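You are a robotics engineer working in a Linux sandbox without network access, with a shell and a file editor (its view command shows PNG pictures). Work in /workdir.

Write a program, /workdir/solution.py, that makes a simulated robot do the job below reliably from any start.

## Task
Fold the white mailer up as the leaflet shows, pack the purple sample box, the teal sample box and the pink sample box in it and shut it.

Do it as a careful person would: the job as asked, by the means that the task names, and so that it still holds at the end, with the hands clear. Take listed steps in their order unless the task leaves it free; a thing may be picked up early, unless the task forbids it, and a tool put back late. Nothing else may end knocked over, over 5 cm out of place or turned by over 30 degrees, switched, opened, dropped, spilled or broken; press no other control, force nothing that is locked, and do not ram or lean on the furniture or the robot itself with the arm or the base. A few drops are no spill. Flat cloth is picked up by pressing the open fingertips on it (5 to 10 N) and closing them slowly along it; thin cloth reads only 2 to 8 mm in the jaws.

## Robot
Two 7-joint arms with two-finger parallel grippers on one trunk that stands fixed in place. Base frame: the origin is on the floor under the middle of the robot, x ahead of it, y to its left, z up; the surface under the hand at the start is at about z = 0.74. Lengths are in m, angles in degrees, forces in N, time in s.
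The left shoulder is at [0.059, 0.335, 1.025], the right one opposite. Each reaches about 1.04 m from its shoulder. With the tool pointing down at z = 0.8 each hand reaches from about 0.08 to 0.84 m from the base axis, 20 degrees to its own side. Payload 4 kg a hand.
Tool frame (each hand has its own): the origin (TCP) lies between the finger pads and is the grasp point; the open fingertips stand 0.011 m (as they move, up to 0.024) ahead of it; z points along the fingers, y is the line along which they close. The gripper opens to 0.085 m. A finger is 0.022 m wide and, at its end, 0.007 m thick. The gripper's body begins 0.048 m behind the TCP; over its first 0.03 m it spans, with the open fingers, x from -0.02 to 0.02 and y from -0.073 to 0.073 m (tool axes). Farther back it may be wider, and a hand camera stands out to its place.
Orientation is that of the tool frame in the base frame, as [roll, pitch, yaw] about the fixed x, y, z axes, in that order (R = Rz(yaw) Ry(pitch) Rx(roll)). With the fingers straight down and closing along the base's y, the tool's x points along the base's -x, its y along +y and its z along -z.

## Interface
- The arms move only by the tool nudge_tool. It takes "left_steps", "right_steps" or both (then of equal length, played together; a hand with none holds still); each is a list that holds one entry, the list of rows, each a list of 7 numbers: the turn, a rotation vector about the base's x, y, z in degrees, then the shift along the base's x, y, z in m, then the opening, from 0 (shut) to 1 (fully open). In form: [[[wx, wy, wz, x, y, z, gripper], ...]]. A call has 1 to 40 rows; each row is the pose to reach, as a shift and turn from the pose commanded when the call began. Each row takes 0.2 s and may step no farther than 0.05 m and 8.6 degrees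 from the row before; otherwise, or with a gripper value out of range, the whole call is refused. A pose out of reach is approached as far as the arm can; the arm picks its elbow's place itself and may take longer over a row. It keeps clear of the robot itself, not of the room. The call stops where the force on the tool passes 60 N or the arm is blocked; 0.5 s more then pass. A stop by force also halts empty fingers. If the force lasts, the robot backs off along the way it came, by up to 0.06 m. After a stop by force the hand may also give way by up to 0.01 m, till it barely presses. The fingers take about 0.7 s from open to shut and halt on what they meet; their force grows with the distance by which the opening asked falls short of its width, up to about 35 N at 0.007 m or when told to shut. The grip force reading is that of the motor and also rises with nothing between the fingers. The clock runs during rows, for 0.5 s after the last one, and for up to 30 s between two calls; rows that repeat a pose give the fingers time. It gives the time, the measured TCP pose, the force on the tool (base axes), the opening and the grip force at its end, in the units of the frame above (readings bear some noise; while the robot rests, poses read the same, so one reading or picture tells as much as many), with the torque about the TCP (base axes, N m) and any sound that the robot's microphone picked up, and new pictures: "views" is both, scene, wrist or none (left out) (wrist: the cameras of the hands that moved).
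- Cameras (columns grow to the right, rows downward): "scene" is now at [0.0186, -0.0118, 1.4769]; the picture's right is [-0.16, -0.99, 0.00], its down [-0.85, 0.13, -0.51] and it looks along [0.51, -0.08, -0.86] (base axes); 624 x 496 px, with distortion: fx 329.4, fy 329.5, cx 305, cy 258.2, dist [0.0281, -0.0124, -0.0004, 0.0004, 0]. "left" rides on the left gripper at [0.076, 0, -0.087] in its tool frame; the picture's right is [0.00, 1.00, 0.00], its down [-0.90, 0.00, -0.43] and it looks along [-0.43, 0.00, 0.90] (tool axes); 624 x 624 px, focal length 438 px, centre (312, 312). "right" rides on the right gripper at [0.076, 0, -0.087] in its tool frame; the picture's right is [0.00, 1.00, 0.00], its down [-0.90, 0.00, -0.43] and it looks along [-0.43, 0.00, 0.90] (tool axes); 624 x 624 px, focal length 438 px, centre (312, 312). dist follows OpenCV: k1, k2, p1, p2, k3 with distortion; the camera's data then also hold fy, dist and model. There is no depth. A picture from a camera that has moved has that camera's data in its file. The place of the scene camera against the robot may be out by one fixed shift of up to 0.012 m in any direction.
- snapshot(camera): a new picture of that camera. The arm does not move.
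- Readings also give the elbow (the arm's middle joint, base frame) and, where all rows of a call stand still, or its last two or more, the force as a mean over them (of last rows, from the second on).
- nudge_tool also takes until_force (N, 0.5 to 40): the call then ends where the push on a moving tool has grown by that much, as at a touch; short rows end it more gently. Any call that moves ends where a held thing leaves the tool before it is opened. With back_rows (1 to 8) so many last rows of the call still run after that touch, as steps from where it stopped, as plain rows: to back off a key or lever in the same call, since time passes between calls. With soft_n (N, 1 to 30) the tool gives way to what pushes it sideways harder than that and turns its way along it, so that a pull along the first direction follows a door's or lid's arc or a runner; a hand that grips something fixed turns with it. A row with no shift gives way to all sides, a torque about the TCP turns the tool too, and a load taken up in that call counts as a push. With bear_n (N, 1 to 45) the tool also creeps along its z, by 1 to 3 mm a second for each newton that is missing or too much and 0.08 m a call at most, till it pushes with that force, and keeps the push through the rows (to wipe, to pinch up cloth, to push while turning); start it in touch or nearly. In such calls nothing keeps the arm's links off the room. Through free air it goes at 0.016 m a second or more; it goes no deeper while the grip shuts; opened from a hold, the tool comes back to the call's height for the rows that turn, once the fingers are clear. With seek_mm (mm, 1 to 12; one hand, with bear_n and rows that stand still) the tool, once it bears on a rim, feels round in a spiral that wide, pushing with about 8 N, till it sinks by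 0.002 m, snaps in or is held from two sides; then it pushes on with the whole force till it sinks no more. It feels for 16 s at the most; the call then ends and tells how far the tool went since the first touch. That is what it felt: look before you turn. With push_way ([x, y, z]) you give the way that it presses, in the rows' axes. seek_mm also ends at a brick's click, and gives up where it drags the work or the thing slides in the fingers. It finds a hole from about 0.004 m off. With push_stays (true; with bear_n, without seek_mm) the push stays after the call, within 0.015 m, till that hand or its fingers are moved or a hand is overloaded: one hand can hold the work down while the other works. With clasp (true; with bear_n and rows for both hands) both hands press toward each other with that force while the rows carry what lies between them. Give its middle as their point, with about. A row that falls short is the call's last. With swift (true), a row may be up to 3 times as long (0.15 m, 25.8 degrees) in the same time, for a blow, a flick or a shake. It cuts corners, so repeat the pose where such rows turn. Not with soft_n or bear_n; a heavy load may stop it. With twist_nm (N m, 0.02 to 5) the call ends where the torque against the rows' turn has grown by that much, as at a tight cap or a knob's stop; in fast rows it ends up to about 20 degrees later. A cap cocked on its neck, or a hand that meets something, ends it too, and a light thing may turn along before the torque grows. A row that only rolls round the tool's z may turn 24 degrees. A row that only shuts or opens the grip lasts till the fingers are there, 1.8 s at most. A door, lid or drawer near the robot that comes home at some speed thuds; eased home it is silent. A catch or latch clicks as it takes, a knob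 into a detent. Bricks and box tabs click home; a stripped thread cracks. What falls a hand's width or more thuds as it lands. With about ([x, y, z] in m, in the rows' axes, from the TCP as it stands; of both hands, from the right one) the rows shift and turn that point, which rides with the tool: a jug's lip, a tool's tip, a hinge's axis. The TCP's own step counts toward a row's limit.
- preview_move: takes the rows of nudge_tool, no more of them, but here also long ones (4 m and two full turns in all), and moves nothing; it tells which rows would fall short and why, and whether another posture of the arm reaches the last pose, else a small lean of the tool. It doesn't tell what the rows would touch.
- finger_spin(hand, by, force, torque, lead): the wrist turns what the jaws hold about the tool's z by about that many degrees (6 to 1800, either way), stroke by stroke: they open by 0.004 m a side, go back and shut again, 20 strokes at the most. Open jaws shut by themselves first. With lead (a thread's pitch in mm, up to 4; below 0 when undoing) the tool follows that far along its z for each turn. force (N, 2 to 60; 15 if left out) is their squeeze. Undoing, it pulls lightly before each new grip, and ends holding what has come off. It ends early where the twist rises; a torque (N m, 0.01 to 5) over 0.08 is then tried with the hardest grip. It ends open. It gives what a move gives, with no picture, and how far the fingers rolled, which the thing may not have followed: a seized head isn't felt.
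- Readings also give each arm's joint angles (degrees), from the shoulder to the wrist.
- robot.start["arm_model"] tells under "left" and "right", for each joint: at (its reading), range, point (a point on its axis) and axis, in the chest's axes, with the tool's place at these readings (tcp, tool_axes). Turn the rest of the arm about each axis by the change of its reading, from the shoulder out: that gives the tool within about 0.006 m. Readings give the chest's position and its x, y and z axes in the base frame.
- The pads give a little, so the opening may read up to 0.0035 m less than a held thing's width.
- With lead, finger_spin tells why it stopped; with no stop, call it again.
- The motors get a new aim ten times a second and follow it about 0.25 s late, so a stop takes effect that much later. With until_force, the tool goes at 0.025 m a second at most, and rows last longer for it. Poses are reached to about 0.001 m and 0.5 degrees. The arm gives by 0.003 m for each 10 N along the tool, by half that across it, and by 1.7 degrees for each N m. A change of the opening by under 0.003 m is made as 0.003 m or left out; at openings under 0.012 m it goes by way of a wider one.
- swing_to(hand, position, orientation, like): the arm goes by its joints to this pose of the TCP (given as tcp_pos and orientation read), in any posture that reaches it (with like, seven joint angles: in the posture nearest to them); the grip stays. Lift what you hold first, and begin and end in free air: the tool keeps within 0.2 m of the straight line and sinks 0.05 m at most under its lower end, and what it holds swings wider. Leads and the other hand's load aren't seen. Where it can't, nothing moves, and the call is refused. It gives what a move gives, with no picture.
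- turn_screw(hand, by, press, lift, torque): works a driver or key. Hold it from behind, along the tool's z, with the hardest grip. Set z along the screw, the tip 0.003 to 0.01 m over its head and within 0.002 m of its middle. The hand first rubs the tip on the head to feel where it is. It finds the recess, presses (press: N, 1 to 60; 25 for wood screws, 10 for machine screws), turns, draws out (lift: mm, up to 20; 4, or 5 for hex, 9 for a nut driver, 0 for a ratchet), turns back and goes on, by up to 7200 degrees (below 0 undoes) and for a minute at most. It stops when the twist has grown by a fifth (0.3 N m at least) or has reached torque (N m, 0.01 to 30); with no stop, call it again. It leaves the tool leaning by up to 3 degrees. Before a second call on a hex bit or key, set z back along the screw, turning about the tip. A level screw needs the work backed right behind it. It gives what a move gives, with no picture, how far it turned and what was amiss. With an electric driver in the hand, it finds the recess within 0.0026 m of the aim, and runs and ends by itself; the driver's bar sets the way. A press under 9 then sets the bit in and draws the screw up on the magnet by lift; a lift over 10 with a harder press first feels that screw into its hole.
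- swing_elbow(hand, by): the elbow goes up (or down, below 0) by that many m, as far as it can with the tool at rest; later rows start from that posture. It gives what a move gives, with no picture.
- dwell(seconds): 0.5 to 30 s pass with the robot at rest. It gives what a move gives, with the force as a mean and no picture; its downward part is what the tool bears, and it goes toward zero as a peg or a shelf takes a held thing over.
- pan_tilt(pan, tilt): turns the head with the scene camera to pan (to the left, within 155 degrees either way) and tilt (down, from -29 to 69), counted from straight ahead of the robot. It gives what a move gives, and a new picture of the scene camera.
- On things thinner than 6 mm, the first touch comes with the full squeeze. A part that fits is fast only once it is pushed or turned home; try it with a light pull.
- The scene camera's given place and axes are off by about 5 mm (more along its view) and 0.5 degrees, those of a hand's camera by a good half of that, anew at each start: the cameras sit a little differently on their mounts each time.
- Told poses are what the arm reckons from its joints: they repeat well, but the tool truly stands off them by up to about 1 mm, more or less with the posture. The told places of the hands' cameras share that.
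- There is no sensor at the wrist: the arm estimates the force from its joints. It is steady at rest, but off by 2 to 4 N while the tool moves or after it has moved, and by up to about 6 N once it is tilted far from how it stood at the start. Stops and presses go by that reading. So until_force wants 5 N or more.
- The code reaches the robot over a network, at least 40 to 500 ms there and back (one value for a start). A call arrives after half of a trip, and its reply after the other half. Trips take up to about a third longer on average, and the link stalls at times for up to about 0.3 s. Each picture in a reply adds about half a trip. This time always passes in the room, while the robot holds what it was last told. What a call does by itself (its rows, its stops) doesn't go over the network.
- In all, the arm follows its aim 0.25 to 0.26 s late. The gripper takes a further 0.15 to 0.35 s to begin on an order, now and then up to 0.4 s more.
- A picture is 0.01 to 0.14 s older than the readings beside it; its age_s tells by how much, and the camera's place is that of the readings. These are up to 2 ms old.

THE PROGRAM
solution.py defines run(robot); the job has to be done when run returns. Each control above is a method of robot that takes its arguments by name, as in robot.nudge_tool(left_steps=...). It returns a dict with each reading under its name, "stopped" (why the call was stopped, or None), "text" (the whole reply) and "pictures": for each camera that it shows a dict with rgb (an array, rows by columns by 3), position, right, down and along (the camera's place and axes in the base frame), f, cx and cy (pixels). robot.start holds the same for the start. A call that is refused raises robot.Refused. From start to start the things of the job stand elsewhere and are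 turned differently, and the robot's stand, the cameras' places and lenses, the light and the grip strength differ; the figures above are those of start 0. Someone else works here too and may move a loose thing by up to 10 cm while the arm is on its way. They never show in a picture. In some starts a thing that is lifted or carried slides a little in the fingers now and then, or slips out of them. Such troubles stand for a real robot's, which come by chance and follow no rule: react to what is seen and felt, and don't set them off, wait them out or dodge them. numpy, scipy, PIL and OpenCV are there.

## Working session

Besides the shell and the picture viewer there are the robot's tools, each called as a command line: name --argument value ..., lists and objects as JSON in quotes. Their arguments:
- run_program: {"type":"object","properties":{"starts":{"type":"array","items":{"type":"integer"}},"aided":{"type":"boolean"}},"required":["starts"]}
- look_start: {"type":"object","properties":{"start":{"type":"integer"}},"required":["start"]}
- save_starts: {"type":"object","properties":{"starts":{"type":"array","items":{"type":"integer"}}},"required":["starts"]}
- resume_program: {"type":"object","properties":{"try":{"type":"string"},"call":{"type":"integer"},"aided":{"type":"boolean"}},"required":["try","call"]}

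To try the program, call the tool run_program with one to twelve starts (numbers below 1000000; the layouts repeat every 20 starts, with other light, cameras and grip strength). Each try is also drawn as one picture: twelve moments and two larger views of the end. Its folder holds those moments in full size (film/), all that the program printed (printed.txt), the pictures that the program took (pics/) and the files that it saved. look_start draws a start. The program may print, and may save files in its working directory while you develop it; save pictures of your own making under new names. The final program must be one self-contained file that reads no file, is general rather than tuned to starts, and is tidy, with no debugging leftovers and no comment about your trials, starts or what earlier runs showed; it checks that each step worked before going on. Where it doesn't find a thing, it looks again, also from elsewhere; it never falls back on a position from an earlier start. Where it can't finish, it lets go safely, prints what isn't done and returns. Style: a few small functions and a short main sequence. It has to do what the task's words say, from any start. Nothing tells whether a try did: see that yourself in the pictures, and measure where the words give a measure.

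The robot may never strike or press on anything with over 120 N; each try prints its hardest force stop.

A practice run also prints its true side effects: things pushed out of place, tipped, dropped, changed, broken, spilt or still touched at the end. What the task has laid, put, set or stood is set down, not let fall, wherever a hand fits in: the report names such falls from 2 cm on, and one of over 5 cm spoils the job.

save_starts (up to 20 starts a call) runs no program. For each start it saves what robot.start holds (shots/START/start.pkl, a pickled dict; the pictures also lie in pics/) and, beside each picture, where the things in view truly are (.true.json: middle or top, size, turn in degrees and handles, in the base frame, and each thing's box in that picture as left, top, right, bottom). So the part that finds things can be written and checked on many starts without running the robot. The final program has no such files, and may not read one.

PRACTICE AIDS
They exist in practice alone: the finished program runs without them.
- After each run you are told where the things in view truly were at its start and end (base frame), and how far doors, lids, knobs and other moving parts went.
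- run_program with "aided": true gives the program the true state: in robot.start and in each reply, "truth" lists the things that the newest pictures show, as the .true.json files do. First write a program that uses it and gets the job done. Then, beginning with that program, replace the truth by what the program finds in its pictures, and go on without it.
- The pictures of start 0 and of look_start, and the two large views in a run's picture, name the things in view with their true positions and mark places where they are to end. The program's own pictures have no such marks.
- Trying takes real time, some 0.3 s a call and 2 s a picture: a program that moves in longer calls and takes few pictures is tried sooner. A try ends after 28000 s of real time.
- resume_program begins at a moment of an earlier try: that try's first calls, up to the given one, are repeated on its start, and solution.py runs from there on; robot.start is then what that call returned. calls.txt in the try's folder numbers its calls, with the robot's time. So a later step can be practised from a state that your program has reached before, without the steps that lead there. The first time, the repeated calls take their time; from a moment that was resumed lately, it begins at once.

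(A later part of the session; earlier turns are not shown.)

View /tmp/p601.png

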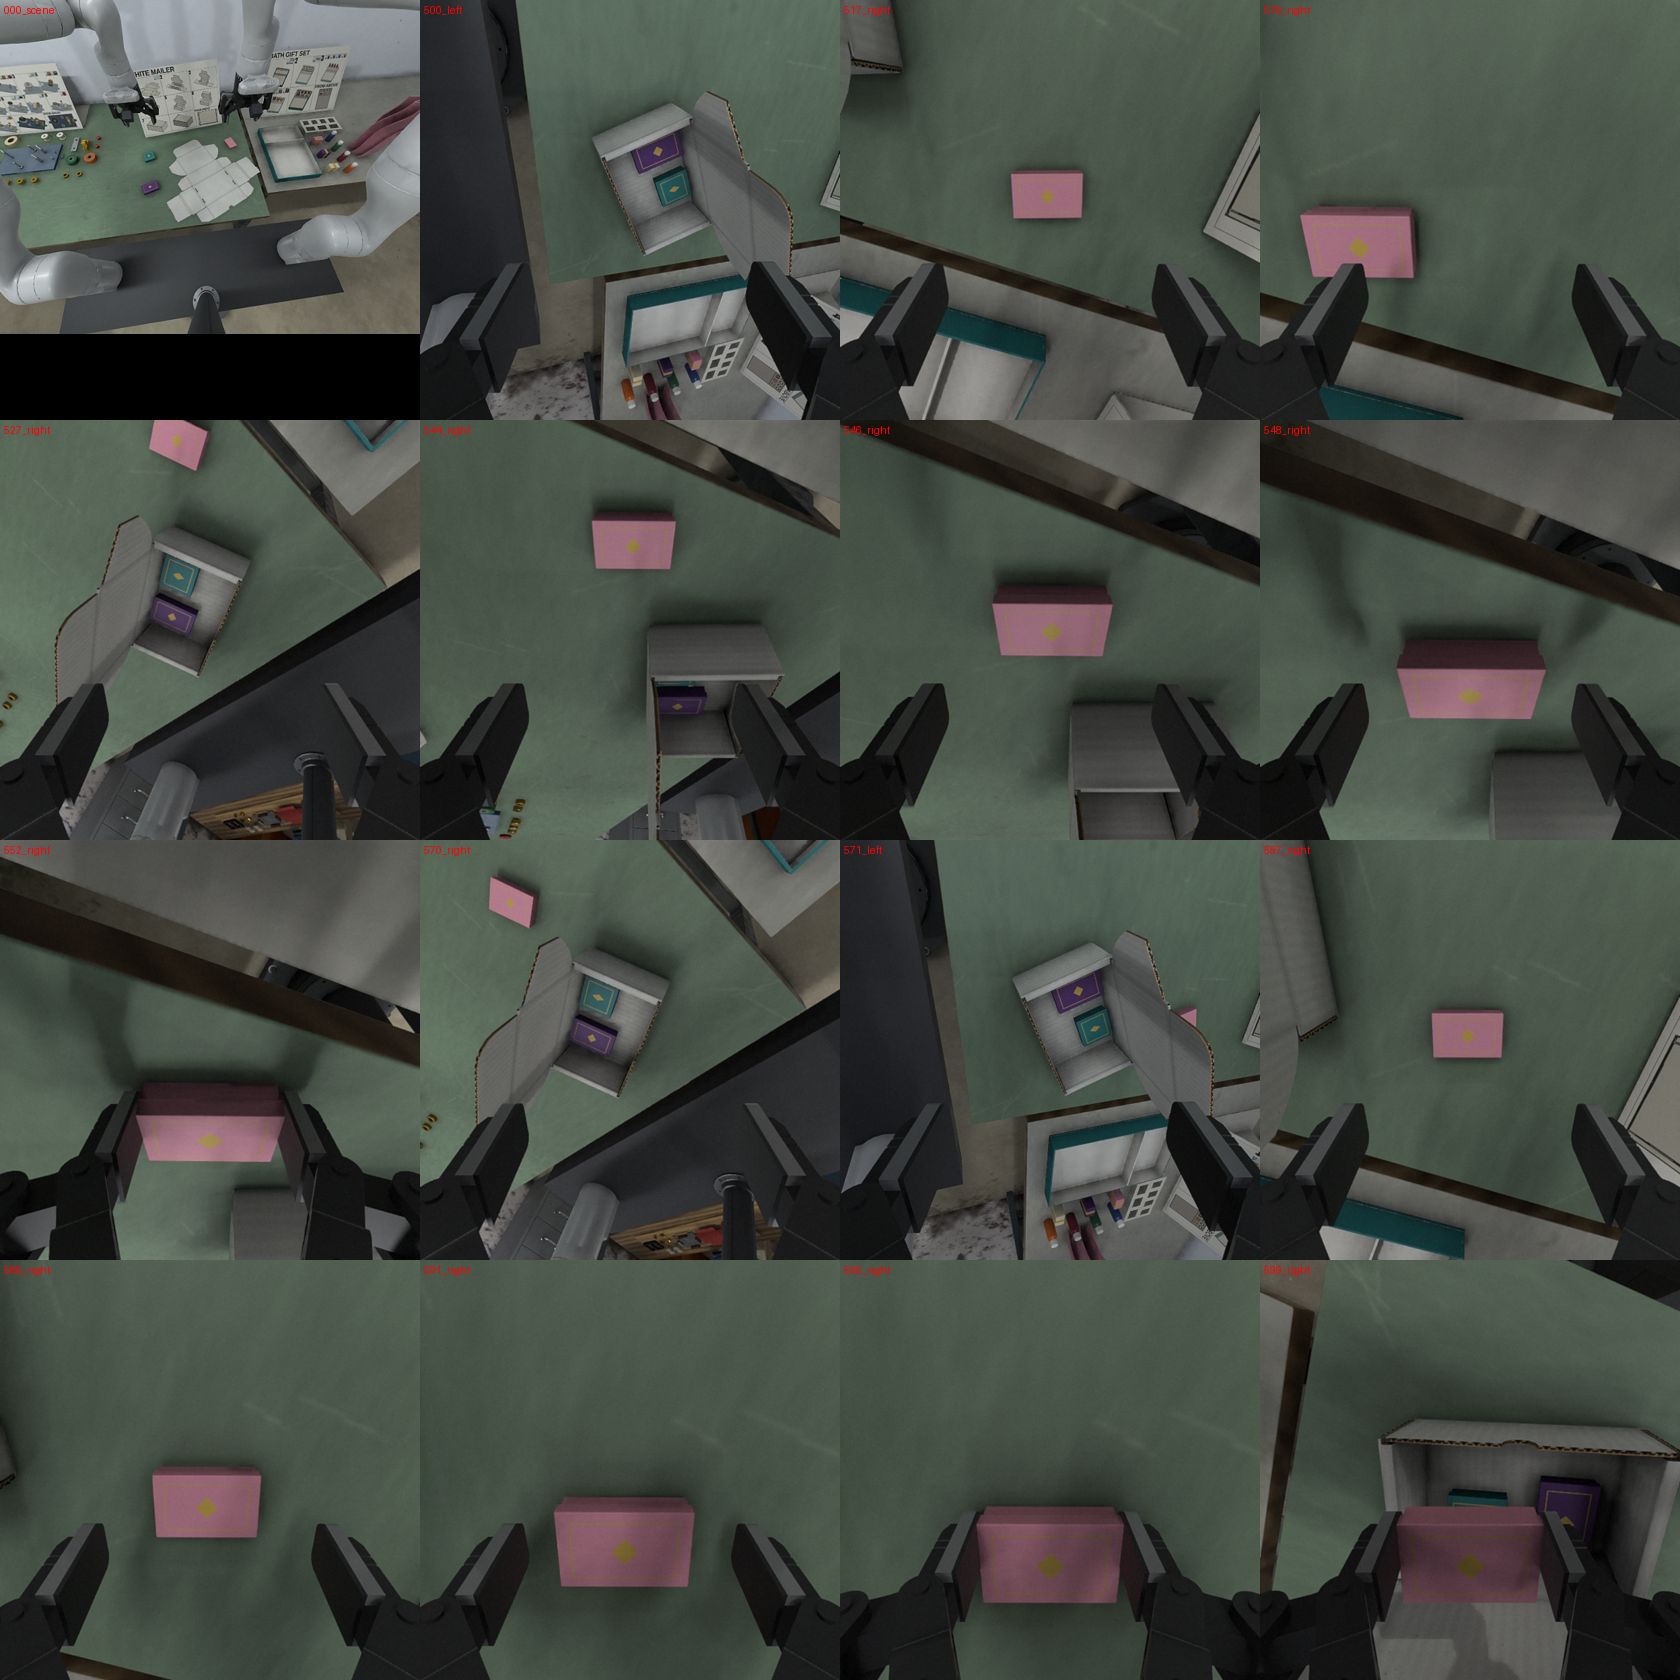

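```bash
cd /workdir && sed -n 1045,1185p solution.py && sed -n 1240,1268p solution.py && cmp solution.py runs/093_start601/solution.py && echo same && grep -n -i "open(\|pickle\|truth\|debug\|imwrite\|\.save(\|start [0-9]\|trial" solution.py; python3 -m pyflakes solution.py 2>&1 | head
```

```text
def grips(sample, middle, yaw):
    """The ways to take a sample: the fingertips' place and the hand's turn."""
    for turn in range(0, 360, 90 if sample.size[0] == sample.size[1] else 180):
        hand = tool(yaw + turn + 270)
        yield middle + GRIP * Z + sample.ahead * hand[:, 0], rot(-hand[:, 1], sample.lean) @ hand


def awkwardness(g, tip, hand):
    """A grip is better if it is within reach, leaves the wrist unwound and keeps off the lid and the leaflet."""
    place, eased = g.to_base(WORK, tip, hand, 0)
    tilt = np.linalg.norm(rotvec(g.from_base(place, eased, 0)[1] @ hand.T))
    wound = abs(g.arms[g.name(WORK)].inverse(place, eased)[6])
    camera = tip + hand @ (76, 0, -113)
    return tilt + max(0, wound - 150) + 2 * max(0, 70 - min(lid_gap(camera), wall_gap(camera))) + 4 * eased[0, 0]


def come_down(g, sample, tip, hand, exact):
    """Bring the fingers down round a sample, aiming anew at each height and feeling for things in the way."""
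    for height, stops in ((150, {}), (60, {}), (20, FEEL)):
        g.go(WORK, [(tip + height * Z, hand, 85)], **stops)
        seen = on_table(g, [g.picture(g.name(WORK))], sample)
        if seen and np.linalg.norm(seen[0] - tip) < sample.ahead + 20:
            tip, hand = max(grips(sample, *seen), key=lambda grip: grip[1][:, 0] @ hand[:, 0])
        elif seen or exact:
            raise Failed('it does not lie flat where it was seen')
    g.go(WORK, [(tip + 17 * Z, hand, min(85, sample.size[0] + 16)), tip], step=8, **FEEL)


def take(g, sample, tip, hand, exact=True):
    """Grip a sample, and give how it sits in the fingers; where that fails, let go and note the place.

    An exact grip needs it to lie flat, and to sit as planned; any other grip just has to hold.
    """
    ready(g)
    g.swing(WORK, [max(tip[0], WIDE), tip[1], 180], hand)
    try:
        come_down(g, sample, tip, hand, exact)
        g.go(WORK, [(*g.at(WORK)[:2], sample.size[0] - 10)])
        g.wait(0.5)
        seat = in_hand(g, sample)
        if exact and seat is not None and np.linalg.norm(seat) > 9:
            raise Failed('it sits badly between the fingers')
        return seat
    except Failed:
        g.missed, (now, turn, _) = (tip, hand), g.at(WORK)
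        g.go(WORK, [(now, turn, min(85, max(g.opening(WORK), sample.size[0]) + 8))] * 4 + [now + 80 * Z])
        raise


def check_hold(g, sample):
    if abs(g.opening(WORK) - sample.size[0]) > 5:
        raise Failed('it is not between the fingers')


def in_hand(g, sample):
    """How far a held sample sits off its planned place, in its own axes, or None if its print does not show."""
    check_hold(g, sample)
    name = g.name(WORK)
    place, hand = g.reading(name)
    turn = hand @ tool(270, sample.lean, 270).T
    origin = place + hand[:, 2] * tip_ahead(g.gap[name]) + turn @ (0, sample.ahead, -GRIP)
    return next((place * (0, 1, 1) for place, _ in sightings([g.picture(name)], sample, turn, origin, held=True)), None)


def let_down(g, lowest):
    """Lower what the working hand holds till it rests on something, and let go of it."""
    free, (x, y, top) = g.force(WORK)[2], g.at(WORK)[0]
    for z in np.linspace(top, lowest, int(abs(top - lowest) / 4.1) + 2)[1:]:
        if g.force(WORK)[2] - free < 7:
            g.go(WORK, [[x, y, z]])
    tip, hand, _ = g.at(WORK)
    g.go(WORK, [(tip + np.sign(tip[0]) * X, hand, g.opening(WORK) + 7)])
    g.go(WORK, [tip - 20 * hand[:, 2]], step=5)
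    g.go(WORK, [tip - 80 * hand[:, 2]])


def carry(g, sample, seat):
    """Bring a held sample to just over its place, allowing for a slide in the fingers; gives the height to land at."""
    outward = np.sign(sample.target[0] * g.side)
    tilt, half = rot(Y, -outward * sample.inward), outward * sample.size[0] / 2
    edge = vec(sample.target[0] * g.side - half, sample.target[1], CARD + 1.5)
    tip, hand = edge + tilt @ vec(half, -sample.ahead, GRIP), tool(270, sample.lean, 270)
    x, y, _ = g.at(WORK)[0]
    g.go(WORK, [[x, y, 35], [x, y, 190], [LANE, np.clip(y, -40, 120), 190]])
    check_hold(g, sample)
    g.swing(WORK, [LANE, -40, 190], tool(210))
    check_hold(g, sample)
    g.go(WORK, [([tip[0], -40, 125], tilt @ hand)])
    now = in_hand(g, sample)
    if now is not None and seat is not None and np.linalg.norm(now - seat) > 4:
        tip -= tilt @ np.clip(now - seat, -10, 10)
    g.go(WORK, [tip + vec(-6 * outward, -8, 85), tip + vec(0, -2, 35), tip + 20 * Z])
    check_hold(g, sample)
    return tip[2]


def draw_out(g, sample, middle, yaw, blocked):
    """Take a sample by the sides that the fingers get at, and set it down on free ground; blocked is a way they do not."""
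    x, y, _ = middle
    away = vec(x / 2, y - 56, 0) / np.hypot(x / 2, y - 56)
    views = [sample._replace(size=sample.size[::way], frame=sample.frame[::way], ahead=8, lean=20) for way in (1, -1)]
    ways = [(view, tip, hand) for view, turn in zip(views, (0, 90)) for tip, hand in grips(view, middle, yaw + turn)]
    take(g, *max(ways, key=lambda way: way[2][:, 0] @ away - 2 * abs(way[2][:, 1] @ blocked)), exact=False)
    x, y, _ = g.at(WORK)[0]
    g.go(WORK, [[x, y, 30], [max(x, 135), y, 30], [195, -10, 30] if middle[1] < 56 else [115, 170, 30]], step=20)
    let_down(g, GRIP)


def pack(g, name):
    """Put a sample in the tray; if it is hemmed in or a grip on it has just failed, only move it clear."""
    sample, missed, g.missed = SAMPLES[name], g.missed, None
    middle, yaw = seek(g, sample)
    blocked = missed[1][:, 1] if missed and np.linalg.norm(middle - missed[0]) < 25 else np.zeros(3)
    if wall_gap(middle) < 80 or lid_gap(middle) < 60 or blocked.any():
        return draw_out(g, sample, middle, yaw, blocked)
    seat = take(g, sample, *min(grips(sample, middle, yaw), key=lambda grip: awkwardness(g, *grip)))
    try:
        let_down(g, carry(g, sample, seat))
    except Failed:
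        if g.opening(WORK) > g.at(WORK)[2] + 5:
            let_down(g, GRIP)
        raise
    g.go(WORK, [[0, -30, 150], ([100, -30, 200], tool(235))])


# ---------------------------------------------------------------- shutting

def steady(g, hand):
    """Keep the tray from sliding: the holding hand bears on the far ridge, clear of the lid's way."""
    holder = tool(180, 25, 180)
    ready(g, hand, holder)
    g.go(HOLD, [([-110, -20, 110], holder, 40), [-93, -20, 72]])
    g.go(HOLD, [[-93, -20, 47]], step=6)


def behind_wing(bend):
    hand = blend(bend, [(0, 0, 18, 0), (60, 0, 20, -3), (110, 10, 14, -14), (160, 20, 5, -30)])
    bends = {'back': 89, 'lid': 10 * np.cos(np.radians(bend)), 'right wing': bend}
    return against('right wing', bends, (121, 172), hand), hand


    g.wait(4)
    g.go(WORK, [on_lid(90) + 60 * Z])


def shut(g):
    for g.side in (-1, 1):
        until(g, lambda: g.bend('right wing') > 89, fold_wing, right_wing=97)
    g.side = nearer_side(g, 0, 0)
    until(g, lambda: g.bend('tuck') > 50, crease_flap, tuck=61, lid=4)
    until(g, lambda: g.bend('lid') > 42, crease_lid, lid=50)
    until(g, lambda: g.bend('tuck') > 85, tuck_in, lid=72, tuck=101)
    until(g, lambda: g.shut, press_lid, lid=91, tuck=89)


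# ---------------------------------------------------------------- the job

def run(robot):
    g = Rig(robot)
    try:
        survey(g)
        fold_tray(g)
        for name in SAMPLES:
            until(g, lambda: name in g.packed, pack, name)
        shut(g)
        print('The mailer is folded, packed and shut.')
    except Failed as why:
        print(f'Not done, the mailer is not shut (packed: {", ".join(g.packed) or "nothing"}): {why}')
        with suppress(Failed):
            ready(g)
same
python3.13: No module named pyflakes
```

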